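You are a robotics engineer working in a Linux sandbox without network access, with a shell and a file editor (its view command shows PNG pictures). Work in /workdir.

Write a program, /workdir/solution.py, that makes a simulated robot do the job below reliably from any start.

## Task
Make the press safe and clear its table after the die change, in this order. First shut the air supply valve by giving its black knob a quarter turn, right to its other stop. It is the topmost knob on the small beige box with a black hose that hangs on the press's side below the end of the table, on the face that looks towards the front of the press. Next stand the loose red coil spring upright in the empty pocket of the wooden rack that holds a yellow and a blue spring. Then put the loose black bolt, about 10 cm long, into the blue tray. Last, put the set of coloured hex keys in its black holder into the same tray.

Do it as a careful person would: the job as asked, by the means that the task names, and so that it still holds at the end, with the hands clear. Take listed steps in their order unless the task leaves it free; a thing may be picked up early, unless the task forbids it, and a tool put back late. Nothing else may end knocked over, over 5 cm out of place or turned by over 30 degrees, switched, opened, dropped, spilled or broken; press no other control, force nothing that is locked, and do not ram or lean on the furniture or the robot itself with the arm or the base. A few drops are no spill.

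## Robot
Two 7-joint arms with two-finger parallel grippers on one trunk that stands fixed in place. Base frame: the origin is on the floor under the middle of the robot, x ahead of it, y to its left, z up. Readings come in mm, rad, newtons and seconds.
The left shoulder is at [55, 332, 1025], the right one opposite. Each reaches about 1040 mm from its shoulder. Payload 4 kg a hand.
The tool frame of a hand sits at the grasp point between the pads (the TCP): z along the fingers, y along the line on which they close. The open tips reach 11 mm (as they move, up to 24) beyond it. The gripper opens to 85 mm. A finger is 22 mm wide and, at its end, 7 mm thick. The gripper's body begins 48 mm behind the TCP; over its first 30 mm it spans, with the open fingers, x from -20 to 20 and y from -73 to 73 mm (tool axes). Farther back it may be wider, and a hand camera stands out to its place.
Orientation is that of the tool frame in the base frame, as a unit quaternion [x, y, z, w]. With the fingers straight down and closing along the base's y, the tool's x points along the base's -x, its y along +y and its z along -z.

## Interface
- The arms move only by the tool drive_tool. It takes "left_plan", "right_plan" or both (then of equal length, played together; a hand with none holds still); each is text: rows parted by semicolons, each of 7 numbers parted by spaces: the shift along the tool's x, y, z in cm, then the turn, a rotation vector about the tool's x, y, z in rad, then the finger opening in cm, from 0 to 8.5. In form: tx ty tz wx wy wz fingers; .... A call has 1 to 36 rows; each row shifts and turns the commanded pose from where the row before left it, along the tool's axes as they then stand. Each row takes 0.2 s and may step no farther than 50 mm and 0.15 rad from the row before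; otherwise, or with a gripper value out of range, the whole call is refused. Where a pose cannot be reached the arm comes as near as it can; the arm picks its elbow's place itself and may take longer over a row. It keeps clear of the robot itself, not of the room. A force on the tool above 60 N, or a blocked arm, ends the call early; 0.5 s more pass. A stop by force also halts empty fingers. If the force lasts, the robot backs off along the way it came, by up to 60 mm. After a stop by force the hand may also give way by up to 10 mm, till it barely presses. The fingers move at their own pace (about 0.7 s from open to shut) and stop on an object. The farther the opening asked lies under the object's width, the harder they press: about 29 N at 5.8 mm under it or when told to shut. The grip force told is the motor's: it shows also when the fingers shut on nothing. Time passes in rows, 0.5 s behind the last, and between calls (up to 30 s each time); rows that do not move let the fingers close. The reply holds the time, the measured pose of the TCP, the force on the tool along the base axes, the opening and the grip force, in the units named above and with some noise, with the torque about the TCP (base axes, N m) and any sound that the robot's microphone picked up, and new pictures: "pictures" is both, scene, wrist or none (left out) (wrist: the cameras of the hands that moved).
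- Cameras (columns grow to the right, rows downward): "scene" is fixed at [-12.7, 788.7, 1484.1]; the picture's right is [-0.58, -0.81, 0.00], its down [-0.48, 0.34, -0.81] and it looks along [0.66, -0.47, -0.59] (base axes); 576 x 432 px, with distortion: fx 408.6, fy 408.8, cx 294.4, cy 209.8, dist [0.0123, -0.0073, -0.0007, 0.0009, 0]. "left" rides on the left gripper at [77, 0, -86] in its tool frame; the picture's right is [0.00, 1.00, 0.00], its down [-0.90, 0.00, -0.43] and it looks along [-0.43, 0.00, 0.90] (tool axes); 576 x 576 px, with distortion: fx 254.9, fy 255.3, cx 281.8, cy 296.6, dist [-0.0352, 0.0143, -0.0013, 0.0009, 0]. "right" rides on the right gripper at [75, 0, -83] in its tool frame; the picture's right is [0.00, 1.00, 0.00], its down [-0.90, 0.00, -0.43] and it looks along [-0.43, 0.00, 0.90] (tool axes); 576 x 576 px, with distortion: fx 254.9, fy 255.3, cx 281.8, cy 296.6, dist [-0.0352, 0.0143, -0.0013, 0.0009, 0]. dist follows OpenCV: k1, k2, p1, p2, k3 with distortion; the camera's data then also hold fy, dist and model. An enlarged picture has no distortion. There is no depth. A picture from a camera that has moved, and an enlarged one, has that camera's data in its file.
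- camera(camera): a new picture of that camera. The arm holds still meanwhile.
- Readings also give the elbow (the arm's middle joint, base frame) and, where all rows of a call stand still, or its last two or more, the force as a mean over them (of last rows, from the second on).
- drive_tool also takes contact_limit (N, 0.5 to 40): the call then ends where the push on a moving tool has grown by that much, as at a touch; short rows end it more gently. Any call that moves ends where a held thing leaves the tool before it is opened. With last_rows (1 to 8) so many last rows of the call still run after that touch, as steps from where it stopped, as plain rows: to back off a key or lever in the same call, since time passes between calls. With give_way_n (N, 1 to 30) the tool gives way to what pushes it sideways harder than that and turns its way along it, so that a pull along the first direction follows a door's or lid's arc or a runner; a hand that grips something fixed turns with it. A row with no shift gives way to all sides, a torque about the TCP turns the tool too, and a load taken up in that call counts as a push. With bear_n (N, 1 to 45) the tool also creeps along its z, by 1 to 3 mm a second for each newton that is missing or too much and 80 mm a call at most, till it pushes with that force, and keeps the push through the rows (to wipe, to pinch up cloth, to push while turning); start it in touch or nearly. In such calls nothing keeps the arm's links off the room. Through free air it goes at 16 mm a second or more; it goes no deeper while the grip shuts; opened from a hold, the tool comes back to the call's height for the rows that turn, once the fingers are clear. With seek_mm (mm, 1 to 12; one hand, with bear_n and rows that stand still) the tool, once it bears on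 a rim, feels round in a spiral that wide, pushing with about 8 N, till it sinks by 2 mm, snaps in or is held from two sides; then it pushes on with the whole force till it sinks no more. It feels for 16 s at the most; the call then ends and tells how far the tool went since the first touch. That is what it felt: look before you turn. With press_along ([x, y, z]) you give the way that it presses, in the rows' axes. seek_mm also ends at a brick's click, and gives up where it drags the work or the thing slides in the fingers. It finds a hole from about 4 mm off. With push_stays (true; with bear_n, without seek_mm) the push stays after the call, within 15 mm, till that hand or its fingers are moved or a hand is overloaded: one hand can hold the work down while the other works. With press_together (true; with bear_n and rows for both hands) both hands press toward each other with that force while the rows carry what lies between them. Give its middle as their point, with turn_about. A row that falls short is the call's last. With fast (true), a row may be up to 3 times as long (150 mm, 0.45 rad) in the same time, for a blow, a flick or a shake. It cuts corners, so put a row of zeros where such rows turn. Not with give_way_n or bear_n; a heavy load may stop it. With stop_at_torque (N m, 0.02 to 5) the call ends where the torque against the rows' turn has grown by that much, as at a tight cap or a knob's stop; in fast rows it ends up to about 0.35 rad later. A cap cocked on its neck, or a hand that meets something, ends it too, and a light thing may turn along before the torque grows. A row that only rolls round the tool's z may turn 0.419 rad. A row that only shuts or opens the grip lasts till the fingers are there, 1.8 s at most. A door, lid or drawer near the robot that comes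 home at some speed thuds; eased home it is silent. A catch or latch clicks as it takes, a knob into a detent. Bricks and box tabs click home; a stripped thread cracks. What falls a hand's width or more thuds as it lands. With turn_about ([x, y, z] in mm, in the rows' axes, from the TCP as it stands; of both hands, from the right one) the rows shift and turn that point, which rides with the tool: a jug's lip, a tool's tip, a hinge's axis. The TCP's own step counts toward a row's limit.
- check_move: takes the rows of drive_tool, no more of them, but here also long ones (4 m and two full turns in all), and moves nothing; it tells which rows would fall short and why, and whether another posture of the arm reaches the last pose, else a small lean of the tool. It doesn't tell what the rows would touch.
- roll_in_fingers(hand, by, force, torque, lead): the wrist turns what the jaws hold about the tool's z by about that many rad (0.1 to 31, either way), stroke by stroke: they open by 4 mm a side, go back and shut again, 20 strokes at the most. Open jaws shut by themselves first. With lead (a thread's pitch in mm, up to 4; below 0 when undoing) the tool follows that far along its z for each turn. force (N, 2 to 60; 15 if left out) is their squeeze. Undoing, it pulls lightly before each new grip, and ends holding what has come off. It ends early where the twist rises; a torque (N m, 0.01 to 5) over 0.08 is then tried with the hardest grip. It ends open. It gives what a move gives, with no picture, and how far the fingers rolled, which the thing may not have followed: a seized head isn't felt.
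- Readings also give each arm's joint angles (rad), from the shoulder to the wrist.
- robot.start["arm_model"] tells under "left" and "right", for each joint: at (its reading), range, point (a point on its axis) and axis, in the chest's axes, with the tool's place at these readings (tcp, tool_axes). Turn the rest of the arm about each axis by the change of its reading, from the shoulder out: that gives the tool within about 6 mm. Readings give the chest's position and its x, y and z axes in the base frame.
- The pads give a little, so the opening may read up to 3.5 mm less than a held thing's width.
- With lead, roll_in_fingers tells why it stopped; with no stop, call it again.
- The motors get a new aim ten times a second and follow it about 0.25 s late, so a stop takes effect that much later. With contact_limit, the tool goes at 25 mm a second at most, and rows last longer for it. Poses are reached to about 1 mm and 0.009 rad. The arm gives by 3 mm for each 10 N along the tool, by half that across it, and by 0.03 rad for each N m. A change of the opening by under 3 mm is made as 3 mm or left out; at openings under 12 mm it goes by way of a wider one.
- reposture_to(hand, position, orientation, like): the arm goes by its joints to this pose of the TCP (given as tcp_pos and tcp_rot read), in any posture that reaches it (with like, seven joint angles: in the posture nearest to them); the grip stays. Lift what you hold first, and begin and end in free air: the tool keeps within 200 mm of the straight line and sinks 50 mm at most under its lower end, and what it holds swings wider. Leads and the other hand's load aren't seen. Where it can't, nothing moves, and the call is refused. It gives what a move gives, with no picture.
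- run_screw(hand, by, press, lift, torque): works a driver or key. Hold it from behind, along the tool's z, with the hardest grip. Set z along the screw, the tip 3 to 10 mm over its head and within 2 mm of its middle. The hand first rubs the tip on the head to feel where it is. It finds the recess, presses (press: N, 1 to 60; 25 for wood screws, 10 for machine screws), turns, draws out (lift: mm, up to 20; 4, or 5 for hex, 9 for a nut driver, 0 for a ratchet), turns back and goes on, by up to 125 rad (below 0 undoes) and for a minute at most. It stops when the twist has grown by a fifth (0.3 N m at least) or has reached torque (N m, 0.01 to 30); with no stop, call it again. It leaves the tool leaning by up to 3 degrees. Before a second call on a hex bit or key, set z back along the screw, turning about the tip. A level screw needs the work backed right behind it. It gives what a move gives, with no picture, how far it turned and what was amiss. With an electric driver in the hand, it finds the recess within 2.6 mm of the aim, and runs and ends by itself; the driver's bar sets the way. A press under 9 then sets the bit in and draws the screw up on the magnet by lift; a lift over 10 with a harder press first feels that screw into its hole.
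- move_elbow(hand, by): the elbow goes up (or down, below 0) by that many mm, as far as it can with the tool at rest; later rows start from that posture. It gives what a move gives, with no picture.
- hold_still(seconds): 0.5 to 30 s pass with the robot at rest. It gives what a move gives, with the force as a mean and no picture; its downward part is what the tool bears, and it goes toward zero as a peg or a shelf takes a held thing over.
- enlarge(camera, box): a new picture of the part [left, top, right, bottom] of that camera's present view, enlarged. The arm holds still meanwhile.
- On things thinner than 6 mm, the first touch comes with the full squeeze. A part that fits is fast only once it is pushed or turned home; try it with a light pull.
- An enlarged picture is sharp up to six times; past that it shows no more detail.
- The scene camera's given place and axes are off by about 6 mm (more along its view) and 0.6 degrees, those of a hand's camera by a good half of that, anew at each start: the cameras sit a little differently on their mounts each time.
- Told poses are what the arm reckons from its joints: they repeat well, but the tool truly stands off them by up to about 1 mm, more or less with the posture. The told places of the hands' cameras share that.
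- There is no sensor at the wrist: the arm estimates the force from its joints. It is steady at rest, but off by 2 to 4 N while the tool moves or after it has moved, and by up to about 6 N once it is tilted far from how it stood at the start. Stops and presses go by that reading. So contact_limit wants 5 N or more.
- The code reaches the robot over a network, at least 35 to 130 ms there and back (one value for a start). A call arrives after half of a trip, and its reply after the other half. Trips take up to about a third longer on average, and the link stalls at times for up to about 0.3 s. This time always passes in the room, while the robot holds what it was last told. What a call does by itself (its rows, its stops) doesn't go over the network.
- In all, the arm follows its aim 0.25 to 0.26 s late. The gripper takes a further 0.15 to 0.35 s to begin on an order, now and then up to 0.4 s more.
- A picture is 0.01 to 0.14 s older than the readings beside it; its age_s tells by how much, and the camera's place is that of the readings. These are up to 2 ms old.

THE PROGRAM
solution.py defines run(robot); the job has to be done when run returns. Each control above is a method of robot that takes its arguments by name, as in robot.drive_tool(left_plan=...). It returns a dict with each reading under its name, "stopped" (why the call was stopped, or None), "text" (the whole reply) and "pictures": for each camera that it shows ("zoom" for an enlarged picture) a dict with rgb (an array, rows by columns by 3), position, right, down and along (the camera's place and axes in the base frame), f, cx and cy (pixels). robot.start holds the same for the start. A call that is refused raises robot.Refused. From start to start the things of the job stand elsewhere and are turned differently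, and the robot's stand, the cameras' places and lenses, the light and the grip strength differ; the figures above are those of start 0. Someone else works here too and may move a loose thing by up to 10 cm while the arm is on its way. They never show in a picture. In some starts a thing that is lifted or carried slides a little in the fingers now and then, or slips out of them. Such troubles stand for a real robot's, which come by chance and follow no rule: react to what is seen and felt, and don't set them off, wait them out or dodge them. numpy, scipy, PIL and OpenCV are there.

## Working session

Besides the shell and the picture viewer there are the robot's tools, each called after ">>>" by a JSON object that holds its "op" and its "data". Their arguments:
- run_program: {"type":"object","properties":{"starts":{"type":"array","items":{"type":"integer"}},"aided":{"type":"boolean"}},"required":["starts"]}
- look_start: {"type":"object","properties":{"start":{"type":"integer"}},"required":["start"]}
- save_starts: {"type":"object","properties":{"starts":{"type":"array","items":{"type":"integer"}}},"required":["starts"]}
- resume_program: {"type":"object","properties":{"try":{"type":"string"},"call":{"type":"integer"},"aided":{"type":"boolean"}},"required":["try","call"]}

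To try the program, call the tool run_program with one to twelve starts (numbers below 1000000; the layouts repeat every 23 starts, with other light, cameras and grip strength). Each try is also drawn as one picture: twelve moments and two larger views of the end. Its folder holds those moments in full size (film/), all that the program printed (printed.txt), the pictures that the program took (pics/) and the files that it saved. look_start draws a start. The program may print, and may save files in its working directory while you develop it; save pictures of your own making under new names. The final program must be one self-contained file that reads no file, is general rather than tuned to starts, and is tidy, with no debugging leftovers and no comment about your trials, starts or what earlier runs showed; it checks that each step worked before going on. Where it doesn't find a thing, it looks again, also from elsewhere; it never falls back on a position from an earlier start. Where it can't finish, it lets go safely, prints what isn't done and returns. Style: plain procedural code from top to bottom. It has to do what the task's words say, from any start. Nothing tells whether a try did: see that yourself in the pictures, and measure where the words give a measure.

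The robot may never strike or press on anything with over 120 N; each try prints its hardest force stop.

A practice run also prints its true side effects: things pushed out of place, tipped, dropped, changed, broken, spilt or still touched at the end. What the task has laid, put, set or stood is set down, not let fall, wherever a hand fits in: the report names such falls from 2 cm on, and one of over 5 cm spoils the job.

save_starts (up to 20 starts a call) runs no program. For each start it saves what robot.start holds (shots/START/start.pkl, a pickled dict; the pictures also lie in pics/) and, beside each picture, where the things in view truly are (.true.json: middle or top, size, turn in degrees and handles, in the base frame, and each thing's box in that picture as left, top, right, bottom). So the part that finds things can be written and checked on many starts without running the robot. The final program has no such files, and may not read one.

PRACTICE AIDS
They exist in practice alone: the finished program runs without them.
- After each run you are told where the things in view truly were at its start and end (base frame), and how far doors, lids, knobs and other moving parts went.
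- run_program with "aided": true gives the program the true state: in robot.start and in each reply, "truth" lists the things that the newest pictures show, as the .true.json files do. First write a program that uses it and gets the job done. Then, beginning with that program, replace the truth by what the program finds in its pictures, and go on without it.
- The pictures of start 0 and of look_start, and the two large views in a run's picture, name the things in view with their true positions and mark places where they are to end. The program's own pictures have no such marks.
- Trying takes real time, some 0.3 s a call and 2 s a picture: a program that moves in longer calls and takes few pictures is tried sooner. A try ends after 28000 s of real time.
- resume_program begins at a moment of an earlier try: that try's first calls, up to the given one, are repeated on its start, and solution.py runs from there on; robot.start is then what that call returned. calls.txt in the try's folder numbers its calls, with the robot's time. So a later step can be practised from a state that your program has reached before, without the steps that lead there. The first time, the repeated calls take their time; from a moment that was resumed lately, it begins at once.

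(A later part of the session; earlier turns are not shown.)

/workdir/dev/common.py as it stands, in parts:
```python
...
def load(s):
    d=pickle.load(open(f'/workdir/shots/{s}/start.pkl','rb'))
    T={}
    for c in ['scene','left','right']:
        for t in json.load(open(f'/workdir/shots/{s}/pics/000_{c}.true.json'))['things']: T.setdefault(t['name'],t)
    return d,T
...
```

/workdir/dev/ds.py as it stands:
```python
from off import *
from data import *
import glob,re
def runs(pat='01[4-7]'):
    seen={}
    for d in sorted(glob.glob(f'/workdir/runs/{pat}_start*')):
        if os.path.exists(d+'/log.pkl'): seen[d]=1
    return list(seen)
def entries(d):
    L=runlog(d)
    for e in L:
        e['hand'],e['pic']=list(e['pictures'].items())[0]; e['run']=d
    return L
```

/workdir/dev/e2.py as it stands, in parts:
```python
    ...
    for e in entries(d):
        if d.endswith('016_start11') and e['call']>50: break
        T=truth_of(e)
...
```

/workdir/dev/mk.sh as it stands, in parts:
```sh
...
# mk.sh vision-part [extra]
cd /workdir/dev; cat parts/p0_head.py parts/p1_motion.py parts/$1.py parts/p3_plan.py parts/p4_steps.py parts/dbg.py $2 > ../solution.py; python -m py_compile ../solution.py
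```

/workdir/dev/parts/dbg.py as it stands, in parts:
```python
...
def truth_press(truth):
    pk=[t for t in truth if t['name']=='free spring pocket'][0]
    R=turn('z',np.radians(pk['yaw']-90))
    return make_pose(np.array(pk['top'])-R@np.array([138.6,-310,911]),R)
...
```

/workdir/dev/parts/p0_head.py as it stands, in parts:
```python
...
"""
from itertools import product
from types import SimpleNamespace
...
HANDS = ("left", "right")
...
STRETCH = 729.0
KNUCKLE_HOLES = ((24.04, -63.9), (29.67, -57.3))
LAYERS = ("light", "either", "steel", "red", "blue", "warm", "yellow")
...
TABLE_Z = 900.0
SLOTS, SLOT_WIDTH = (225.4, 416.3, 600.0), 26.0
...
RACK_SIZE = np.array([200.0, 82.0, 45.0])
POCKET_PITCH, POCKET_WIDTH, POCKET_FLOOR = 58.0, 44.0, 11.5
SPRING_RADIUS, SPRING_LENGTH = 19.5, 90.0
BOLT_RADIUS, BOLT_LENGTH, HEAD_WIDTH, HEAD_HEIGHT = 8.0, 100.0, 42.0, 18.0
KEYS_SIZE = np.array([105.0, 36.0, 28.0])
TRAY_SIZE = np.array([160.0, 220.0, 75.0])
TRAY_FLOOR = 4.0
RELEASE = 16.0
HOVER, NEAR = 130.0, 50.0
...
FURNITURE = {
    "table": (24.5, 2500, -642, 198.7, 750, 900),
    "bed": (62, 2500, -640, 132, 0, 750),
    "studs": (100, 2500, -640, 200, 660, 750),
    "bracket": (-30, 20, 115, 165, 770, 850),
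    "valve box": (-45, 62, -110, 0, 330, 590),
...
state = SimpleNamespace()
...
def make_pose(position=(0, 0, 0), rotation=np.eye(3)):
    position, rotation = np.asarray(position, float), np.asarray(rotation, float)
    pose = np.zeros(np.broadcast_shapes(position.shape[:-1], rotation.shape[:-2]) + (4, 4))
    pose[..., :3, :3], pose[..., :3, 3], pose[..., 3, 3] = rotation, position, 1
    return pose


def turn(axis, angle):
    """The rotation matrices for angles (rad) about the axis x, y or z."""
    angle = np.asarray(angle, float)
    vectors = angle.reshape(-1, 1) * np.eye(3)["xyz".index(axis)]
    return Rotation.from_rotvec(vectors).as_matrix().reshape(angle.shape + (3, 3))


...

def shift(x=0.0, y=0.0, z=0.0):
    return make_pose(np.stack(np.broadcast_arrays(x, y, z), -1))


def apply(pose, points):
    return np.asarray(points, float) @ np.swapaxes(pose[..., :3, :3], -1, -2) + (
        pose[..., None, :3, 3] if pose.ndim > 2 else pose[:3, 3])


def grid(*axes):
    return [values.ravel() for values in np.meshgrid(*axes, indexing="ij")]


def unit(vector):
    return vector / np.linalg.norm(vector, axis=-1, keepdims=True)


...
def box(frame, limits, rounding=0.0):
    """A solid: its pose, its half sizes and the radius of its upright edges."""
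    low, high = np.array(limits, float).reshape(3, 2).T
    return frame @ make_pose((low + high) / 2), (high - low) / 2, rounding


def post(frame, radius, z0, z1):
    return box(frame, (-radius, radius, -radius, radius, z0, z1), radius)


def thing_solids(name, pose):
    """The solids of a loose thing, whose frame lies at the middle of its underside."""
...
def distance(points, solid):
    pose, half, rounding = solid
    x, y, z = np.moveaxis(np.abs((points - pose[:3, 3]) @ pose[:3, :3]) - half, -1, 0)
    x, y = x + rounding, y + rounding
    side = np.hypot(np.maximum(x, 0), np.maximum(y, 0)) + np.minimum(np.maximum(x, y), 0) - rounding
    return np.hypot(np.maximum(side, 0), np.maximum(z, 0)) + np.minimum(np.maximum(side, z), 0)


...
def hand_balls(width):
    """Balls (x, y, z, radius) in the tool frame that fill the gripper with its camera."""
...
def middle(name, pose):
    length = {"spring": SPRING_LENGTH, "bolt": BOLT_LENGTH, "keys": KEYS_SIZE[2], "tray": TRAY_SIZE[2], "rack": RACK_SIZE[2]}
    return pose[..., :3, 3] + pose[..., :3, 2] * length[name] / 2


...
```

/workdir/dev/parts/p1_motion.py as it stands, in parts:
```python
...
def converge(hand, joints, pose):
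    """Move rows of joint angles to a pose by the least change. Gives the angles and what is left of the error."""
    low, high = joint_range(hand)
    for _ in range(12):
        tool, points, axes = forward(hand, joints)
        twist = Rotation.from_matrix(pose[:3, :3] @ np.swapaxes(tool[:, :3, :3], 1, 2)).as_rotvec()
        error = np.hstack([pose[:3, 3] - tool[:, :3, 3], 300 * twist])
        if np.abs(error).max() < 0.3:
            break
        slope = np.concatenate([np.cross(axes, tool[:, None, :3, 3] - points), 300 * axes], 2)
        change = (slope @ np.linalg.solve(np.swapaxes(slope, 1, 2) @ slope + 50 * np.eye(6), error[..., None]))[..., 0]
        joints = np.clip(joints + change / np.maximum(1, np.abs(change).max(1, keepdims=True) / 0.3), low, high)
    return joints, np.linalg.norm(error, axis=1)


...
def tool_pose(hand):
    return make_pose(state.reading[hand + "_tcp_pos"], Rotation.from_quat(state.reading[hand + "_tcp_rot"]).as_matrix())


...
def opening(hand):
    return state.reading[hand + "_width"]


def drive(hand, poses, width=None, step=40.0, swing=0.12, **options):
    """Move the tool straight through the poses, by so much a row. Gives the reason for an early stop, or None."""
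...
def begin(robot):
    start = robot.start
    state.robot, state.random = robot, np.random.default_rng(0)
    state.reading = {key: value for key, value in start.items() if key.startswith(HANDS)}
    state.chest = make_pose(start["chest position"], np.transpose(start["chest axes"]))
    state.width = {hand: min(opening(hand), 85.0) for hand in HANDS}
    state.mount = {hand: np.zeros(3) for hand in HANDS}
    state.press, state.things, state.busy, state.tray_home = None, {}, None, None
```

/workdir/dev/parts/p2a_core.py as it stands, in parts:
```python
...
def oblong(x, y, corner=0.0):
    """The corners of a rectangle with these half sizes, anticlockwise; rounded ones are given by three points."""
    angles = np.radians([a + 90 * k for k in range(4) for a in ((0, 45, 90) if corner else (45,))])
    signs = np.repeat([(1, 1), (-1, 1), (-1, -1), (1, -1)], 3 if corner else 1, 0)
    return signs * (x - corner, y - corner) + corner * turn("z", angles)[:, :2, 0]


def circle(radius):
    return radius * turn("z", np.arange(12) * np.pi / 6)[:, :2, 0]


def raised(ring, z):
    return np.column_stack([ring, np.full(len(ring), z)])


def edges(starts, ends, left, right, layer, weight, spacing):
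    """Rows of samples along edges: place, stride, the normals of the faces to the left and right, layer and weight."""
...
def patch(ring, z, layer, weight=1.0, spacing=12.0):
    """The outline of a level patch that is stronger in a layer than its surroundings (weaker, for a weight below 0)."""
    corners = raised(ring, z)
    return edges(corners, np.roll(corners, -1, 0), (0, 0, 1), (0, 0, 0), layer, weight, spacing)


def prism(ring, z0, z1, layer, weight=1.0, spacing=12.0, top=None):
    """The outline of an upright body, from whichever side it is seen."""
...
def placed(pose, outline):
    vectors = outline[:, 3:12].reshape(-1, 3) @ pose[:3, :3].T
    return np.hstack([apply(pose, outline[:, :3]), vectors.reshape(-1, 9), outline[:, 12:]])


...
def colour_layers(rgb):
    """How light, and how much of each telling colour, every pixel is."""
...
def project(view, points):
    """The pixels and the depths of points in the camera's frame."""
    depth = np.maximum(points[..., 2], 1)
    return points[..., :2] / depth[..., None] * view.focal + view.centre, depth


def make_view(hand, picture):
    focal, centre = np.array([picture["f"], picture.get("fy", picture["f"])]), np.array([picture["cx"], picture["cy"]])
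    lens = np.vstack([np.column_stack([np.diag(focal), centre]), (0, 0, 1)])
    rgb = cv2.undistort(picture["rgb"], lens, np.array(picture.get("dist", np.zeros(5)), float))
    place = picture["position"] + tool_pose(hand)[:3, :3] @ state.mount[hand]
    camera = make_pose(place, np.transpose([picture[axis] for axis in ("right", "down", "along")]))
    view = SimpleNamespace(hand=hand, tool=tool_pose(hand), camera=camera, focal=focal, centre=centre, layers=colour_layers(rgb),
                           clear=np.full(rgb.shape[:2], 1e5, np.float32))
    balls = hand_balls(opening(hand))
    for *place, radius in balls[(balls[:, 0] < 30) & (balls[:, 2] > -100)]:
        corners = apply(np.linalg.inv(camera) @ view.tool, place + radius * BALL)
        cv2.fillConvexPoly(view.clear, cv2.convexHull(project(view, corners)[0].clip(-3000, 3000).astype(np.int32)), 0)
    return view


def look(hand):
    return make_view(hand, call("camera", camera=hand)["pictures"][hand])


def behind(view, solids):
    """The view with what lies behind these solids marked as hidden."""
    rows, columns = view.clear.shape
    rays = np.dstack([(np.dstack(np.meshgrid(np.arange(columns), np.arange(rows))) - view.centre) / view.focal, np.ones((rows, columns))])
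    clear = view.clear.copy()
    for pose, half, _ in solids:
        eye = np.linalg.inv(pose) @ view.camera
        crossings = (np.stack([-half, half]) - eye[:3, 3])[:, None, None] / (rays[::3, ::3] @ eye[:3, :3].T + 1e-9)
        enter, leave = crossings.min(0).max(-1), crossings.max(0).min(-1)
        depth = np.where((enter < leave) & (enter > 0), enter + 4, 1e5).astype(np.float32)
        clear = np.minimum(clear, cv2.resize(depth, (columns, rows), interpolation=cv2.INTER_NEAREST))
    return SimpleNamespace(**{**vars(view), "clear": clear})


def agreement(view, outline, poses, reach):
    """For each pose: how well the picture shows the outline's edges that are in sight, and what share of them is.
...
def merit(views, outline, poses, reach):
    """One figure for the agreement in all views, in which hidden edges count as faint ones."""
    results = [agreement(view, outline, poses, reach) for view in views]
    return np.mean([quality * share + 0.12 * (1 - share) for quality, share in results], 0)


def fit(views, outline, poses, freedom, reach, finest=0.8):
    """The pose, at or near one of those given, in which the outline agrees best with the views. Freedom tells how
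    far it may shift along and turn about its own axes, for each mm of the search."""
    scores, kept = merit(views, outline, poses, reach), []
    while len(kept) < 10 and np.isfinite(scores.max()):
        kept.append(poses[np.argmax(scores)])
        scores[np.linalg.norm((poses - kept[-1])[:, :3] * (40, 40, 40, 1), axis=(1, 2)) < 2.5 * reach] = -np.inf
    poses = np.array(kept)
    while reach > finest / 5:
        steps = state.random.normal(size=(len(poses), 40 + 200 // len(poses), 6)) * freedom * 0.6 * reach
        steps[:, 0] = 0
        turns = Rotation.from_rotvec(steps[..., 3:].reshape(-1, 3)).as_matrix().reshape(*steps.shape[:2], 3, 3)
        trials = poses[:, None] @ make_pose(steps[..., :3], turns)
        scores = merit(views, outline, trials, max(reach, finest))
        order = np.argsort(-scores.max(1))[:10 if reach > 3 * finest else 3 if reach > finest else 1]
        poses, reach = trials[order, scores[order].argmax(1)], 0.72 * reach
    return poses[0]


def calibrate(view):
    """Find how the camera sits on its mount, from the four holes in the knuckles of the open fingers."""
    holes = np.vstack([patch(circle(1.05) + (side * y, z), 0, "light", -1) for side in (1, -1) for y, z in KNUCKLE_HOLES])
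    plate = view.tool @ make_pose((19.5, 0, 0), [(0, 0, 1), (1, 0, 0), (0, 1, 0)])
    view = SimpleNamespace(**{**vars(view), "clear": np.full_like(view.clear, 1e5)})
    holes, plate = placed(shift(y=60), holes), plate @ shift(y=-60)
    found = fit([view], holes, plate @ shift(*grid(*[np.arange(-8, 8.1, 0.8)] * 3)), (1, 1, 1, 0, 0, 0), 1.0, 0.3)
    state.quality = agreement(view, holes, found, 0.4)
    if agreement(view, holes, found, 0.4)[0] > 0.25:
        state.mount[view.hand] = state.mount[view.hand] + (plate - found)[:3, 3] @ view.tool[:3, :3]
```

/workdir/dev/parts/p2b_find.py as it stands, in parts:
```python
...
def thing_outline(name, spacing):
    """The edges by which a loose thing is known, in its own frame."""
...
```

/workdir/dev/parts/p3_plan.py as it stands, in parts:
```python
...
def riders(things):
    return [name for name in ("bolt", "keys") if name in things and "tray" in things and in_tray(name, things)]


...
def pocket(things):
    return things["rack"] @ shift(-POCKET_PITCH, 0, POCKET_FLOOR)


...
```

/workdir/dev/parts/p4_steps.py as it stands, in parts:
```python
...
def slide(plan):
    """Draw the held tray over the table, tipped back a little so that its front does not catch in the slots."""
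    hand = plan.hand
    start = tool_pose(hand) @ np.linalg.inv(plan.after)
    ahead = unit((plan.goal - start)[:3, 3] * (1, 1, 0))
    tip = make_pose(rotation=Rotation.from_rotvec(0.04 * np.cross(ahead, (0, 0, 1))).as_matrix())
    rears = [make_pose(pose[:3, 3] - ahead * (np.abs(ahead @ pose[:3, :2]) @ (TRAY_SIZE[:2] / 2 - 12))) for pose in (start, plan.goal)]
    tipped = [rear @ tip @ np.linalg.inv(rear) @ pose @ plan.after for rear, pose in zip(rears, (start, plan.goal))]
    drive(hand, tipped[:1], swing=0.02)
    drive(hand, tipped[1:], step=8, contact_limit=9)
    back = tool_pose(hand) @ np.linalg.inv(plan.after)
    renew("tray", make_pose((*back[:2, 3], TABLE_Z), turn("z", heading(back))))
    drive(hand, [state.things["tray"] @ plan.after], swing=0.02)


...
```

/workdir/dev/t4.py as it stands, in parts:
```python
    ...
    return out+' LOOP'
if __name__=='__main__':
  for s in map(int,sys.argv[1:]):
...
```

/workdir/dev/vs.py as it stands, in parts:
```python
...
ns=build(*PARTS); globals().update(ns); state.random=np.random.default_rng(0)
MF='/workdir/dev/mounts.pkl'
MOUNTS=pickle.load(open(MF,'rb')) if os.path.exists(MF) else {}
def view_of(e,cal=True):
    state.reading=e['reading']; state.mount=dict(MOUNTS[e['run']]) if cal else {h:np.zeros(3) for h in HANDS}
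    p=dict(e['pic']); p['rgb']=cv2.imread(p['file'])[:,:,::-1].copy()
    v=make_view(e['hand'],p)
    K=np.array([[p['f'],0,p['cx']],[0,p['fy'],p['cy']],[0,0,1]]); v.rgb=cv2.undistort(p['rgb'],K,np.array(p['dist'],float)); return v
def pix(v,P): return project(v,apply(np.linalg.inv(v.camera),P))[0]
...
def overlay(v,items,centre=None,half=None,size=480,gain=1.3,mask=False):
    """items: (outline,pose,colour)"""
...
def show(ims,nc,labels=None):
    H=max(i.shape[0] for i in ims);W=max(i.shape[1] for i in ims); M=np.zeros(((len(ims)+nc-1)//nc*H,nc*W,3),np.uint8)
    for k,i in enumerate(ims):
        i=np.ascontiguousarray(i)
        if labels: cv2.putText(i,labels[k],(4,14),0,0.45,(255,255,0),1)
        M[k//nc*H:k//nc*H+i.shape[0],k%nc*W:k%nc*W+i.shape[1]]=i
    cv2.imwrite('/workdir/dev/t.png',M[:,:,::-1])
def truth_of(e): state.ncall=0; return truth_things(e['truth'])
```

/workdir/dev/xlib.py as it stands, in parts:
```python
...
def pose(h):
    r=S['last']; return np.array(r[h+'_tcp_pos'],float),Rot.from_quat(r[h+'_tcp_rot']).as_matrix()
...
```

View /workdir/dev/t.png

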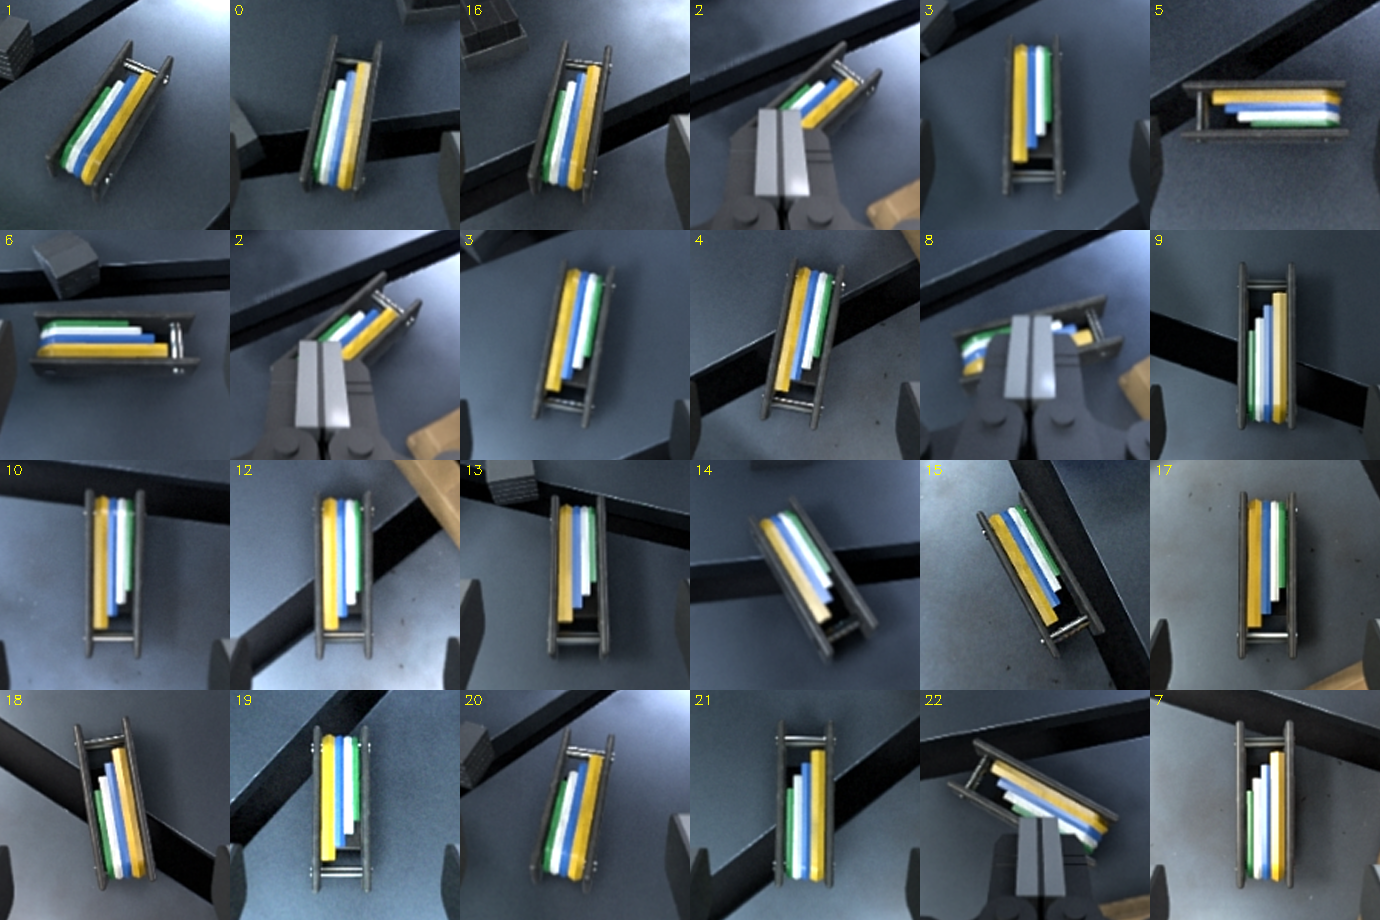

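```bash
cd /workdir/dev; python - <<'E'
p='parts/p2a_core.py'; s=open(p).read()
old=s[s.index('    place = picture["position"] + tool_pose'):s.index('    balls = hand_balls(opening(hand))')]
new='''    camera = make_pose(picture["position"], np.transpose([picture[axis] for axis in ("right", "down", "along")])) @ state.mount[hand]
    view = SimpleNamespace(hand=hand, tool=tool_pose(hand), camera=camera, focal=focal, centre=centre, rgb=rgb,
                           layers=colour_layers(rgb), clear=np.full(rgb.shape[:2], 1e5, np.float32))
'''
s=s.replace(old,new)
s=s[:s.index('def calibrate(view):')]+'''def place_error(view):
    """How the camera is shifted on its mount, going by the four holes in the knuckles of the open fingers."""
    holes = np.vstack([patch(circle(1.05) + (side * y, z), 0, "light", -1) for side in (1, -1) for y, z in KNUCKLE_HOLES])
    plate = view.tool @ make_pose(KNUCKLE_PLATE, [(0, 0, 1), (1, 0, 0), (0, 1, 0)])
    view = SimpleNamespace(**{**vars(view), "clear": np.full_like(view.clear, 1e5)})
    found = fit([view], holes, plate @ shift(*grid(*[np.arange(-9, 9.1, 0.8)] * 3)), (1, 1, 1, 0, 0, 0), 1.0, 0.3)
    return make_pose((plate - found)[:3, 3] @ view.camera[:3, :3] * (agreement(view, holes, found, 0.4)[0] > 0.4))


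def aim_error(views):
    """How the camera is turned on its mount, from views between which it only turned about itself."""
    sift, pairs = cv2.SIFT_create(contrastThreshold=0.01), []
    marks = [sift.detectAndCompute(view.rgb, (ndimage.minimum_filter(view.clear, 15) > 0).astype(np.uint8)) for view in views]
    for a, b in combinations(range(len(views)), 2):
        pixels = [(marks[a][0][best.queryIdx].pt, marks[b][0][best.trainIdx].pt)
                  for best, second in cv2.BFMatcher().knnMatch(marks[a][1], marks[b][1], k=2) if best.distance < 0.75 * second.distance]
        points = 900 * unit(rays(views[a], np.reshape(pixels, (-1, 2, 2))))
        pairs.append((views[a].camera, points[:, 0], views[b].camera, points[:, 1]))
    knuckles = make_pose(apply(np.linalg.inv(views[0].camera) @ views[0].tool, KNUCKLE_PLATE))

    def error(vector):
        return knuckles @ twist(vector) @ np.linalg.inv(knuckles)

    def misses(vector):
        return np.r_[100 * vector, np.concatenate([apply(a @ error(vector), p) - apply(b @ error(vector), q) for a, p, b, q in pairs]).ravel()]

    return error(optimize.least_squares(misses, np.zeros(3), loss="cauchy", f_scale=2, x_scale=0.01).x)


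def calibrate(hand):
    """Find how a hand's camera sits on its mount. Gives the views taken for that, in which it looks left and right."""
    views = [look(hand)]
    state.mount[hand] = place_error(views[0])
    rest = views[0].tool
    views[0].camera = eye = views[0].camera @ state.mount[hand]
    for pan in (0.3, -0.3):
        drive(hand, [eye @ twist((0, pan, 0.4)) @ np.linalg.inv(eye) @ rest])
        views.append(look(hand))
    drive(hand, [rest])
    error = aim_error(views)
    state.mount[hand] = state.mount[hand] @ error
    for view in views:
        view.camera = view.camera @ error
    return views[1:]


'''
s=s.replace('''def make_view(''','''def rays(view, pixels):
    """The points at unit depth in the camera's frame that show at these pixels."""
    return np.concatenate([(pixels - view.centre) / view.focal, np.ones(pixels.shape[:-1] + (1,))], -1)


def make_view(''')
old=s[s.index('    rays = np.dstack(['):s.index('    clear = view.clear.copy()')]
s=s.replace(old,'    sight = rays(view, np.dstack(np.meshgrid(np.arange(1, columns, 3), np.arange(1, rows, 3))))\n').replace('(rays[::3, ::3] @ eye','(sight @ eye')
s=s.replace('''        turns = Rotation.from_rotvec(steps[..., 3:].reshape(-1, 3)).as_matrix().reshape(*steps.shape[:2], 3, 3)
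        trials = poses[:, None] @ make_pose(steps[..., :3], turns)
''','''        trials = poses[:, None] @ make_pose(steps[..., :3]) @ twist(steps[..., 3:])
''')
open(p,'w').write(s)
p='parts/p0_head.py'; s=open(p).read()
s=s.replace('from itertools import product','from itertools import combinations, product')
s=s.replace('KNUCKLE_HOLES = ((24.04, -63.9), (29.67, -57.3))','KNUCKLE_PLATE, KNUCKLE_HOLES = (19.5, 0, -60), ((24.04, -3.9), (29.67, 2.7))')
old=s[s.index('def turn(axis, angle):'):s.index('def shift(')]
s=s.replace(old,'''def twist(vectors):
    """The poses that turn by rotation vectors."""
    vectors = np.asarray(vectors, float)
    return make_pose(rotation=Rotation.from_rotvec(vectors.reshape(-1, 3)).as_matrix().reshape(vectors.shape + (3,)))


def spin(axis, angle):
    """The poses that turn by angles (rad) about the axis x, y or z."""
    return twist(np.multiply.outer(angle, np.eye(3)["xyz".index(axis)]))


def turn(axis, angle):
    return spin(axis, angle)[..., :3, :3]


''')
open(p,'w').write(s)
p='parts/p1_motion.py'; s=open(p).read()
s=s.replace('state.mount = {hand: np.zeros(3) for hand in HANDS}','state.mount = {hand: np.eye(4) for hand in HANDS}')
s=s.replace('''        twist = Rotation.from_matrix(pose[:3, :3] @ np.swapaxes(tool[:, :3, :3], 1, 2)).as_rotvec()
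        error = np.hstack([pose[:3, 3] - tool[:, :3, 3], 300 * twist])''','''        angle = Rotation.from_matrix(pose[:3, :3] @ np.swapaxes(tool[:, :3, :3], 1, 2)).as_rotvec()
        error = np.hstack([pose[:3, 3] - tool[:, :3, 3], 300 * angle])''')
open(p,'w').write(s)
p='parts/p4_steps.py'; s=open(p).read()
s=s.replace('tip = make_pose(rotation=Rotation.from_rotvec(0.04 * np.cross(ahead, (0, 0, 1))).as_matrix())','tip = twist(0.04 * np.cross(ahead, (0, 0, 1)))')
open(p,'w').write(s)
p='vs.py'; s=open(p).read()
s=s.replace("MF='/workdir/dev/mounts.pkl'","MF='/workdir/dev/mounts4.pkl'").replace("{h:np.zeros(3) for h in HANDS}","{h:np.eye(4) for h in HANDS}")
s=s.replace("state.mount=dict(MOUNTS[e['run']]) if cal else","state.mount=dict(e.get('mount') or MOUNTS[e['run']]) if cal else")
s=s.replace("""    K=np.array([[p['f'],0,p['cx']],[0,p['fy'],p['cy']],[0,0,1]]); v.rgb=cv2.undistort(p['rgb'],K,np.array(p['dist'],float)); return v""","    return v")
open(p,'w').write(s)
E
cat > c5.py <<'E'
from vs import *
old=pickle.load(open('mounts.pkl','rb')); C={(k[0].split('_')[-1],k[1]):p for k,p in pickle.load(open('truecal.pkl','rb')).items()}
for d in runs():
    m={}
    for e in entries(d)[:2]:
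        h=e['hand']; v=view_of(e,False); m[h]=make_pose(v.camera[:3,:3].T@v.tool[:3,:3]@old[d][h])
        p=C.get((d.split('_')[-1],h))
        if p is not None:
            k=make_pose(apply(np.linalg.inv(v.camera@m[h])@v.tool,KNUCKLE_PLATE)); m[h]=m[h]@k@twist(np.radians(p[:3]))@np.linalg.inv(k)
    MOUNTS[d]=m
pickle.dump(MOUNTS,open(MF,'wb'))
for d in runs('019')[:3]:
  for h in HANDS:
    t=time.time(); E=[e for e in entries(d) if e['hand']==h][:3]; v=view_of(E[0],False); m=place_error(v); MOUNTS[d]={h:m}
    V=[view_of(e) for e in E]; m=m@aim_error(V); print(d[-7:],h,m[:3,3],np.degrees(Rotation.from_matrix(m[:3,:3]).as_rotvec()),C.get((d.split('_')[-1],h)),time.time()-t)
E
python c5.py; python e1.py
```

```text
_start1 left [ 1.57 -0.46  4.86] [ 0.04 -0.04  0.49] None 1.3617079257965088
_start1 right [1.55 4.33 2.73] [-0.63 -0.28  0.41] [-0.58  0.02  0.16 -0.    0.22 -0.13] 1.3800501823425293
start15 left [-1.48  0.07  1.96] [-0.1   0.05  0.47] None 1.1522400379180908
start15 right [2.4  0.1  1.05] [-0.35 -0.1  -0.34] [-0.41 -0.11 -0.55 -1.35  0.13 -0.34] 1.087010145187378
start18 left [0.92 3.05 5.65] [-0.02  0.44 -0.09] [ 0.07  0.39 -0.18 -0.53  0.52 -0.43] 0.9753735065460205
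start18 right [-0.24  1.29 -1.73] [-0.21  0.08  0.11] None 0.9916872978210449
('bolt', 'bolt back 130') 25 err [1.4 3.6 3.7] yaw [1.2 9.7] q [0.31 0.32 0.42] vis [1. 1. 1.]
('bolt', 'bolt back 50') 25 err [1.4 3.  3.3] yaw [1.  6.5] q [0.33 0.35 0.41] vis [1. 1. 1.]
('bolt', 'bolt left') 25 err [3.1 6.  8. ] yaw [ 2.6 21. ] q [0.24 0.29 0.38] vis [0.95 1.   1.  ]
('bolt', 'stock') 25 err [2.8 3.8 4.4] yaw [1.3 8.7] q [0.3  0.37 0.52] vis [0.9 1.  1. ]
('keys', 'keys back 130') 47 err [1.9 4.4 5.8] yaw [1.3 4.8] q [0.26 0.33 0.41] vis [0.46 1.   1.  ]
('keys', 'keys back 50') 45 err [2.1 4.1 5.3] yaw [0.7 3.3] q [0.28 0.37 0.47] vis [0.58 0.93 1.  ]
('keys', 'keys left') 43 err [1.6 5.  8.6] yaw [0.7 2.8] q [0.31 0.36 0.45] vis [0.03 1.   1.  ]
('keys', 'stock') 25 err [3.1 5.2 6.5] yaw [1.6 5.3] q [0.23 0.28 0.38] vis [0.92 1.   1.  ]
('rack', 'spring over') 24 err [1.4 2.7 4.4] yaw [0.4 0.9] q [0.4  0.49 0.52] vis [0.43 0.49 0.55]
('rack', 'stock') 25 err [0.7 1.5 2. ] yaw [0.2 1. ] q [0.48 0.49 0.51] vis [0.92 0.95 1.  ]
('spring', 'spring back 130') 26 err [1.1 2.3 2.9] yaw [0. 0.] q [0.68 0.68 0.7 ] vis [1. 1. 1.]
('spring', 'spring back 50') 26 err [1.2 2.1 3. ] yaw [0. 0.] q [0.66 0.68 0.7 ] vis [1. 1. 1.]
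('spring', 'spring left') 25 err [1.1 1.8 3.3] yaw [0. 0.] q [0.63 0.65 0.68] vis [0.61 0.67 1.  ]
('spring', 'stock') 25 err [1.4 2.1 2.7] yaw [0. 0.] q [0.63 0.64 0.66] vis [0.84 1.   1.  ]
('tray', 'bolt over') 24 err [2.9 3.7 5.8] yaw [0.5 2. ] q [0.38 0.45 0.51] vis [0.69 0.75 0.79]
('tray', 'keys over') 35 err [ 2.5  5.2 10.1] yaw [0.3 1.4] q [0.   0.39 0.51] vis [0.   0.3  0.62]
('tray', 'stock') 25 err [3.4 5.8 6.2] yaw [0.4 2.8] q [0.35 0.38 0.44] vis [0.53 0.65 0.78]
('tray', 'tray back 130') 36 err [3.2 5.2 6.9] yaw [0.4 1.4] q [0.4  0.46 0.49] vis [0.81 0.82 0.87]
('tray', 'tray back 50') 36 err [3.2 5.2 6.4] yaw [0.3 2.8] q [0.43 0.46 0.53] vis [0.56 0.59 0.7 ]
('tray', 'tray left') 36 err [2.6 4.5 5. ] yaw [0.2 2.4] q [0.4  0.47 0.52] vis [0.72 0.78 0.87]
228.5617220401764
```

```bash
cd /workdir/dev; cat > tune.py <<'E'
from vs import *
C={(k[0].split('_')[-1],k[1]) for k in pickle.load(open('truecal.pkl','rb'))}
def samples(name,tags,step=1):
    S=[]
    for d in runs()[1:]:
        for e in entries(d):
            if d.endswith('016_start11') and e['call']>50: break
            T=truth_of(e)
            if (d.split('_')[-1],e['hand']) in C and name in T and (e['tag'] in tags and (e['tag']!='stock' or e['call']<12)): S.append(e)
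    out=[]
    for e in S[::step]:
        T=truth_of(e); v=behind(view_of(e),[s for k,p in T.items() if k!=name for s in thing_solids(k,p)]); v.rgb=None
        out.append((v,T[name]))
    return out
def tune(S,make,p0,reach=1.3):
    import functools
    # blur once
    p=dict(p0)
    def score(p):
        o=make(**p); return np.mean([np.prod(agreement(v,o,T,reach)) for v,T in S])
    best=score(p); print('start %.3f'%best,len(S))
    for st in (2,1,0.5):
        for k in p:
            for sg in (1,-1):
                while True:
                    q={**p,k:p[k]+sg*st}; s=score(q)
                    if s<=best or abs(q[k]-p0[k])>12: break
                    p,best=q,s
    print('%.3f'%best,p); return p
if __name__=='__main__':
    n=sys.argv[1]
    if n=='spring':
        tune(samples(n,('spring back 130','spring back 50','stock'),2),lambda r,z0,z1:prism(circle(r),z0,z1,'red',1,5),dict(r=19.5,z0=0,z1=90))
    if n=='tray':
        tune(samples(n,('tray back 130','bolt over','stock','tray left'),3),lambda x0,y0,c0,x1,y1,c1,z0,z1,ox,oy:prism(oblong(x0,y0,c0)+(ox,oy),z0,z1,'blue',1,12,oblong(x1,y1,c1)+(ox,oy)),dict(ox=0,oy=0,x1=83.5,y1=113,x0=74,y0=104,c0=12,c1=16,z0=0,z1=75))
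    if n=='bolt':
        def mk(ox,oy,h,hz,r,L,rt,Lt):
            shank=prism(circle(r),hz,L,'steel',-1,8)
            return placed(shift(ox,oy),np.vstack([prism(oblong(h,h),0,hz,'steel',-1,5),shank[shank[:,5]>0],patch(circle(rt),Lt,'light',1.5,5)]))
        tune(samples(n,('bolt back 130','bolt back 50','stock'),2),mk,dict(ox=0,oy=0,h=21,hz=18,r=8,L=99,rt=7.5,Lt=100))
    if n=='rack':
        def mk(x0,y0,x1,y1,z1,w,px,r,zs):
            springs=[placed(shift(k*58),prism(circle(r),50,zs,l,0.5,10)) for k,l in enumerate(('blue','yellow'))]
            return np.vstack([prism(oblong(x0,y0),0,z1,'warm',1,10,oblong(x1,y1)),*springs,patch(oblong(w,w)-(px,0),z1,'light',-1.5,10)])
        tune(samples(n,('spring over','stock'),2),mk,dict(x0=96,y0=40.5,x1=92.5,y1=40.5,z1=45,w=22,px=58,r=19.5,zs=101.5))
    if n=='keys':
        def mk(ox,oy,x,y,z,zb,xa,x1,x2,x3,y0,y1,y2,y3):
            bars=[patch(oblong((b-xa)/2,(d-c)/2)+((b+xa)/2+ox,(c+d)/2+oy),zb,l,1,5) for b,c,d,l in ((x1,y0,y1,'warm'),(x2,y1,y2,'blue'),(x3,y2,y3,'light'))]
            return np.vstack([prism(oblong(x,y)+(ox,oy),0,z,'steel',-0.7,5),*bars])
        tune(samples(n,('keys back 130','keys back 50','stock'),3),mk,dict(ox=0,oy=0,x=52.5,y=18,z=28,zb=26,xa=-46,x1=32,x2=24,x3=17,y0=-13,y1=-5,y2=1,y3=6))
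E
(python tune.py spring; python tune.py tray; python tune.py rack) > o1.txt & (python tune.py bolt; python tune.py keys) > o2.txt; wait; cat o1.txt o2.txt
```

```text
start 0.593 39
0.596 {'r': 19.5, 'z0': 2.5, 'z1': 89}
start 0.295 34
0.318 {'ox': 0.5, 'oy': -0.5, 'x1': 83.5, 'y1': 113.5, 'x0': 76, 'y0': 104, 'c0': 4.5, 'c1': 14.5, 'z0': -0.5, 'z1': 75}
start 0.307 25
0.331 {'x0': 99, 'y0': 39.5, 'x1': 93.5, 'y1': 41.0, 'z1': 45, 'w': 22.5, 'px': 56, 'r': 20.5, 'zs': 98.5}
start 0.422 32
0.457 {'ox': 0, 'oy': -0.5, 'h': 20.5, 'hz': 15.5, 'r': 7.5, 'L': 87, 'rt': 8.0, 'Lt': 98}
start 0.340 39
0.417 {'ox': 0, 'oy': 0, 'x': 49.5, 'y': 21.5, 'z': 29.0, 'zb': 26.5, 'xa': -45.5, 'x1': 35, 'x2': 25, 'x3': 17.5, 'y0': -14, 'y1': -3.5, 'y2': 1.5, 'y3': 7.5}
```

```bash
cd /workdir/dev; cat > v4.py <<'E'
from vs import *
name,tag,half=sys.argv[1],sys.argv[2],float(sys.argv[3]); which=int(sys.argv[4]) if len(sys.argv)>4 else 0
ims=[];lab=[]; o=thing_outline(name,8); ARM={'spring':1e9,'bolt':25,'keys':45,'tray':110,'rack':80}
for d in runs()[1::2]:
    E=[e for e in entries(d) if e['tag']==tag and name in truth_of(e)]
    if not E or len(ims)>=6: continue
    e=E[which]; v=view_of(e); T=truth_of(e)[name]; c=middle(name,T); dist=apply(np.linalg.inv(v.camera),c)[2]
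    f=fit([v],o,T[None],(1,1,0,0,0,1/ARM[name]),4,1.0); D=np.linalg.inv(T)@f
    ims.append(overlay(v,[(o,T,(255,0,255)),(o,f,(0,255,0))],c,min(half*255/dist,280),size=480)); lab.append(d.split('start')[-1]+' %.2f %.2f'%(agreement(v,o,T,1.5)[0],agreement(v,o,f,1.5)[0])+str(D[:2,3].round(1)))
show(ims[:6],3,lab)
E
python v4.py tray "tray back 130" 170
```

```text
(no output)
```

View /workdir/dev/t.png

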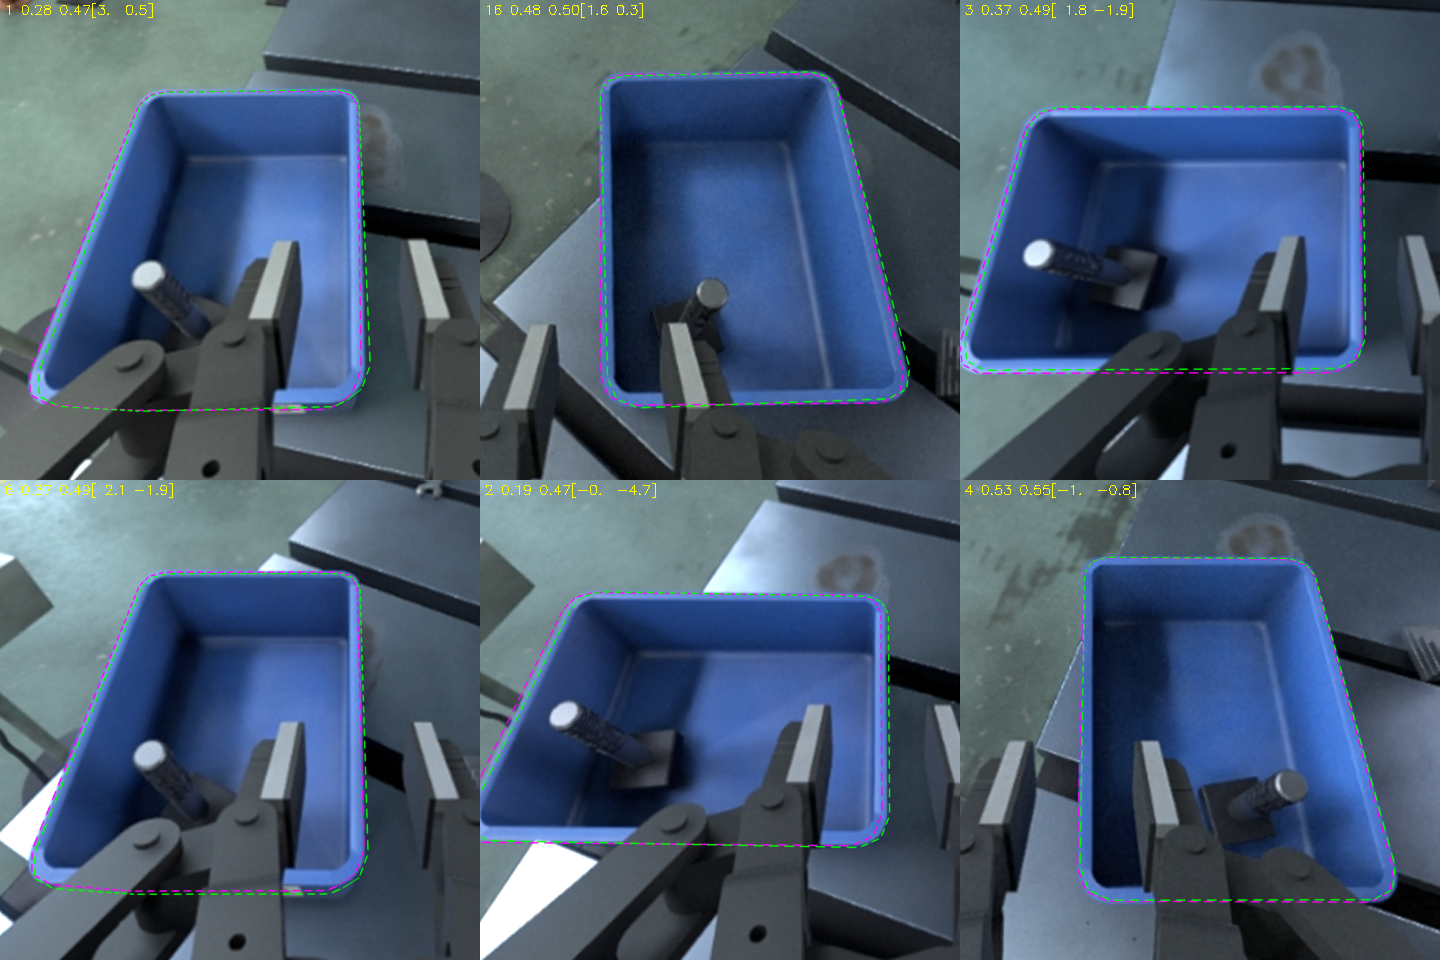

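```bash
cd /workdir/dev; cat > parts/p2b_find.py <<'E'
# ---------------------------------------------------------------- finding things

def thing_outline(name):
    """The edges by which a loose thing is known, in its own frame."""
    if name == "spring":
        return prism(circle(SPRING_RADIUS), 2, SPRING_LENGTH - 1, "red", 1, 6)
    if name == "bolt":
        shank = prism(circle(BOLT_RADIUS - 0.5), HEAD_HEIGHT, BOLT_LENGTH - 8, "steel", -1, 7)
        return np.vstack([prism(oblong(20.5, 20.5), 0, 16, "steel", -1, 6), shank[shank[:, 5] > 0],
                          patch(circle(BOLT_RADIUS), BOLT_LENGTH - 2, "light", 1.5, 6)])
    if name == "keys":
        bars = [patch(oblong(length / 2, width / 2) + (length / 2 - 45.5, y), 26.5, layer, 1, 6)
                for length, width, y, layer in ((80, 10, -8.8, "warm"), (70, 5, -1, "blue"), (63, 6, 4.5, "light"))]
        return np.vstack([prism(oblong(51, 19.5), 0, KEYS_SIZE[2], "steel", -0.5, 9), *bars])
    if name == "rack":
        springs = [placed(shift(k * POCKET_PITCH), prism(circle(SPRING_RADIUS + 1), 50, 99, layer, 0.5, 12))
                   for k, layer in enumerate(("blue", "yellow"))]
        return np.vstack([prism(oblong(99, 40), 0, RACK_SIZE[2], "warm", 1, 10, oblong(93.5, 41)), *springs,
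                          patch(oblong(22.5, 22.5) - (POCKET_PITCH - 1, 0), RACK_SIZE[2], "light", -1.5, 8)])
    return prism(oblong(76, 104, 5), 0, TRAY_SIZE[2], "blue", 1, 12, oblong(83.5, 113.5, 14.5))


def table_outline():
    """The slots and the rim of the press's table, in the press frame."""
    end, _, back, front = FURNITURE["table"][:4]
    slots = [patch(oblong(SLOT_WIDTH / 2, (front - back) / 2) + (x, (front + back) / 2), TABLE_Z, "light", -1, 25) for x in SLOTS]
    rim = raised([(SLOTS[-1], front), (end, front), (end, back), (SLOTS[-1], back)], TABLE_Z)
    return np.vstack([*slots, edges(rim[:-1], rim[1:], (0, 0, 1), (0, 0, 0), "either", 1.5, 12)])


def rests(name):
    """The ways in which a thing can rest on a level frame: its pose there, how often it looks the same in a whole
    turn, and how far from the middle it shows a turn."""
    if name == "spring":
        return [(np.eye(4), 360, 1), (shift(-SPRING_LENGTH / 2, 0, SPRING_RADIUS) @ spin("y", np.pi / 2), 2, 40)]
    if name == "bolt":
        return [(np.eye(4), 4, 25), (shift(-BOLT_LENGTH / 2, 0, 23.5) @ spin("y", np.pi / 2 + 0.16), 1, 40)]
    return [(np.eye(4), 2 if name == "tray" else 1, {"keys": 30, "rack": 70, "tray": 100}[name])]


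def ground(name, view, pitch):
    """A grid of the places in or near a view on which a thing could rest."""
    x, y, z = grid(np.arange(200, 1500, pitch), np.arange(-1100, 1100, pitch), [TABLE_Z])
    places = np.column_stack([x, y, z])
    pixels, depth = project(view, apply(np.linalg.inv(view.camera), places))
    places = places[(depth > 30) & (np.abs(pixels - view.centre).max(1) < (1.2 + 12 * pitch / depth) * view.focal[0])]
    if state.press is not None:
        places = places[distance(places, box(state.press, (24, 640, -642, 198, 0, 1000))) < 10]
    if name in ("spring", "bolt", "keys") and "tray" in state.things:
        places[distance(places, thing_solids("tray", state.things["tray"])[-1]) < 1, 2] += TRAY_FLOOR
    if name == "spring" and "rack" in state.things:
        places[distance(places, post(pocket(state.things), 20, -50, 0)) < 0, 2] += POCKET_FLOOR
    return places


def search(name, view):
    """For each way in which a thing can rest: its likeliest poses in a view, all of which look alike, and their merit."""
    pitch = SEARCH_PITCH[name]
    places = ground(name, view, pitch)
    for rest, alike, lever in rests(name) if len(places) else ():
        outline = placed(rest, thing_outline(name))
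        yaws = np.linspace(0, 2 * np.pi / alike, int(2 * np.pi / alike * lever / pitch) + 1, endpoint=False)
        frames = make_pose(places[:, None], turn("z", yaws)).reshape(-1, 4, 4)
        frame = fit([view], outline, frames, (1, 1, 0, 0, 0, 1 / max(lever, 20)), 0.55 * pitch, 1.0)
        yield frame @ spin("z", np.arange(alike) * 2 * np.pi / alike) @ rest, agreement(view, outline, frame, 1.5)


def hidden_by_others(name, view):
    others = [other for other in state.things if other != name and (name != "tray" or other not in riders(state.things))]
    return behind(view, [solid for other in others for solid in thing_solids(other, state.things[other])])
E
sed -i 's/^RELEASE = 16.0/SEARCH_PITCH = {"spring": 12, "bolt": 8, "keys": 7, "rack": 18, "tray": 24}\nRELEASE = 16.0/' parts/p0_head.py
python - <<'E'
p='/workdir/dev/parts/p2a_core.py'; s=open(p).read()
s=s.replace("scores, kept = merit(views, outline, poses, reach), []","scores, kept = merit(views, outline[::1 + len(outline) // 70], poses, reach), []")
open(p,'w').write(s)
E
cat > e7.py <<'E'
from vs import *
print({n:len(thing_outline(n)) for n in SEARCH_PITCH},len(table_outline()))
part=int(sys.argv[1]); out=[]; names_only=sys.argv[2].split(',')
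for d in runs()[1:][part::2]:
    P=truth_press(entries(d)[2]['truth'])
    for e in entries(d):
        if d.endswith('016_start11') and e['call']>50: break
        tag=e['tag']; T=truth_of(e); w=tag.split()
        names=list(SEARCH_PITCH) if tag=='stock' and (e['call']<12 or e['call']%4==0) else [w[0]] if w[0] in SEARCH_PITCH and w[1]!='over' else [{'spring':'rack'}.get(w[0],'tray')] if w[-1]=='over' else []
        names=[n for n in names if n in names_only]
        if not names: continue
        v=view_of(e); state.press=P; state.things={**e['things'],**T}
        for n in names:
            t=time.time(); r=list(search(n,hidden_by_others(n,v))); t=time.time()-t
            G=state.things.get(n); tq=agreement(hidden_by_others(n,v),thing_outline(n),G,1.5) if G is not None else None
            out.append(dict(run=d,call=e['call'],tag=tag,name=n,truth=G,shown=n in T,found=[(p[0],q) for p,q in r],t=t,tq=tq))
pickle.dump(out,open(f'res{part}.pkl','wb'))
E
cat > e8.py <<'E'
from vs import *
from collections import defaultdict
O=pickle.load(open('res0.pkl','rb'))+pickle.load(open('res1.pkl','rb'))
def M(q): return q[0]*q[1]+0.12*(1-q[1])
for n in SEARCH_PITCH:
    o=[x for x in O if x['name']==n and x['found'] and x['truth'] is not None]
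    if not o: continue
    for x in o: x['err']=[np.linalg.norm((middle(n,p)-middle(n,x['truth']))[:2]) for p,q in x['found']]
    good=[x for x in o if x['err'][0]<10]; bad=[x for x in o if x['err'][0]>=10]
    print(n,len(o),'time %.1f'%np.mean([x['t'] for x in o]),'good',len(good),'err',np.percentile([x['err'][0] for x in good],[50,90,100]).round(1),'lowest',np.sort([M(x['found'][0][1]) for x in good])[:12])
    print('  wrong best',[(round(M(x['found'][0][1]),2),x['run'][-7:],x['call']) for x in sorted(bad,key=lambda x:-M(x['found'][0][1]))[:6]])
    print('  missed',[(x['run'][-7:],x['call'],x['tag'],x['tq'].round(2).tolist()) for x in bad if M(x['tq'])>M(x['found'][0][1]) or x['tq'][1]>0.7][:12],len(bad))
    if len(o[0]['found'])>1: print('  lying',np.sort([M(x['found'][1][1]) for x in o])[::-1][:8],'margin',np.sort([M(x['found'][0][1])-M(x['found'][1][1]) for x in good])[:8])
E
export OMP_NUM_THREADS=1; time (python e7.py 0 spring,bolt,keys,rack,tray & python e7.py 1 spring,bolt,keys,rack,tray >/dev/null; wait); python e8.py
```

```text
Still running in the background as job /tmp/bash_jobs.1000/3d5514b017dd (pid 4848).
```

```bash
cat /tmp/bash_jobs.1000/3d5514b017dd/std*; cd /workdir/dev; cat > v8.py <<'E'
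from vs import *
ims=[];lab=[]
for d in runs()[1::4][:6]:
    for tag in ('valve back 130','valve back 50','valve back 80'):
        e=[e for e in entries(d) if e['tag']==tag][0]; v=view_of(e); P=truth_press(entries(d)[2]['truth'])
        t=[t for t in e['truth'] if t['name']=='air supply valve'][0]; K=make_pose(t['pivot'],P[:3,:3])
        dist=apply(np.linalg.inv(v.camera),K[:3,3])[2]
        ims.append(overlay(v,[],K[:3,3],min(288,100*255/dist),size=260)); lab.append(d[-7:]+tag[-3:]+' %.0f'%t['now'])
show(ims,6,lab)
E
python v8.py
```

```text
real	17m28.624s
user	32m58.463s
sys	0m59.293s
{'spring': 216, 'bolt': 212, 'keys': 150, 'rack': 298, 'tray': 200} 376
spring 134 time 1.5 good 134 err [1.2 2.2 3.3] lowest [0.44 0.44 0.44 0.45 0.45 0.45 0.45 0.45 0.45 0.46 0.46 0.46]
  wrong best []
  missed [] 0
  lying [0.46 0.45 0.4  0.4  0.39 0.38 0.36 0.35] margin [0.13 0.14 0.19 0.2  0.21 0.21 0.21 0.21]
bolt 132 time 5.2 good 122 err [1.3 2.9 6.1] lowest [0.28 0.3  0.31 0.33 0.35 0.35 0.35 0.35 0.35 0.36 0.36 0.36]
  wrong best [(np.float64(0.35), '_start8', 164), (np.float64(0.35), '_start2', 80), (np.float64(0.35), '_start3', 188), (np.float64(0.34), '_start8', 144), (np.float64(0.3), '_start1', 80), (np.float64(0.3), 'start18', 57)]
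  missed [('_start1', 80, 'bolt left', [0.18, 1.0]), ('_start3', 95, 'bolt left', [0.15, 1.0]), ('_start3', 152, 'stock', [0.29, 0.76]), ('_start3', 188, 'stock', [0.27, 0.79]), ('_start2', 80, 'bolt left', [0.14, 1.0]), ('_start2', 80, 'bolt left', [0.19, 1.0]), ('_start3', 80, 'bolt left', [0.19, 1.0]), ('_start8', 144, 'stock', [0.23, 1.0]), ('_start8', 164, 'stock', [0.24, 1.0]), ('start18', 57, 'bolt back 130', [0.34, 1.0])] 10
  lying [0.57 0.56 0.56 0.56 0.55 0.54 0.54 0.54] margin [-0.17 -0.16 -0.13 -0.13 -0.13 -0.12 -0.1  -0.1 ]
keys 192 time 4.3 good 191 err [1.5 3.9 9.1] lowest [0.28 0.29 0.29 0.29 0.3  0.31 0.32 0.32 0.32 0.33 0.34 0.34]
  wrong best [(np.float64(0.2), 'start22', 118)]
  missed [] 1
rack 81 time 1.3 good 81 err [0.9 1.8 2.5] lowest [0.32 0.33 0.34 0.35 0.36 0.36 0.37 0.38 0.38 0.39 0.39 0.4 ]
  wrong best []
  missed [] 0
tray 224 time 0.7 good 220 err [2.6 5.1 9.2] lowest [0.2  0.21 0.25 0.25 0.29 0.29 0.29 0.3  0.31 0.32 0.32 0.32]
  wrong best [(np.float64(0.25), 'start15', 91), (np.float64(0.19), '_start2', 113), (np.float64(0.18), '_start1', 100), (np.float64(0.14), '_start0', 87)]
  missed [] 4
```

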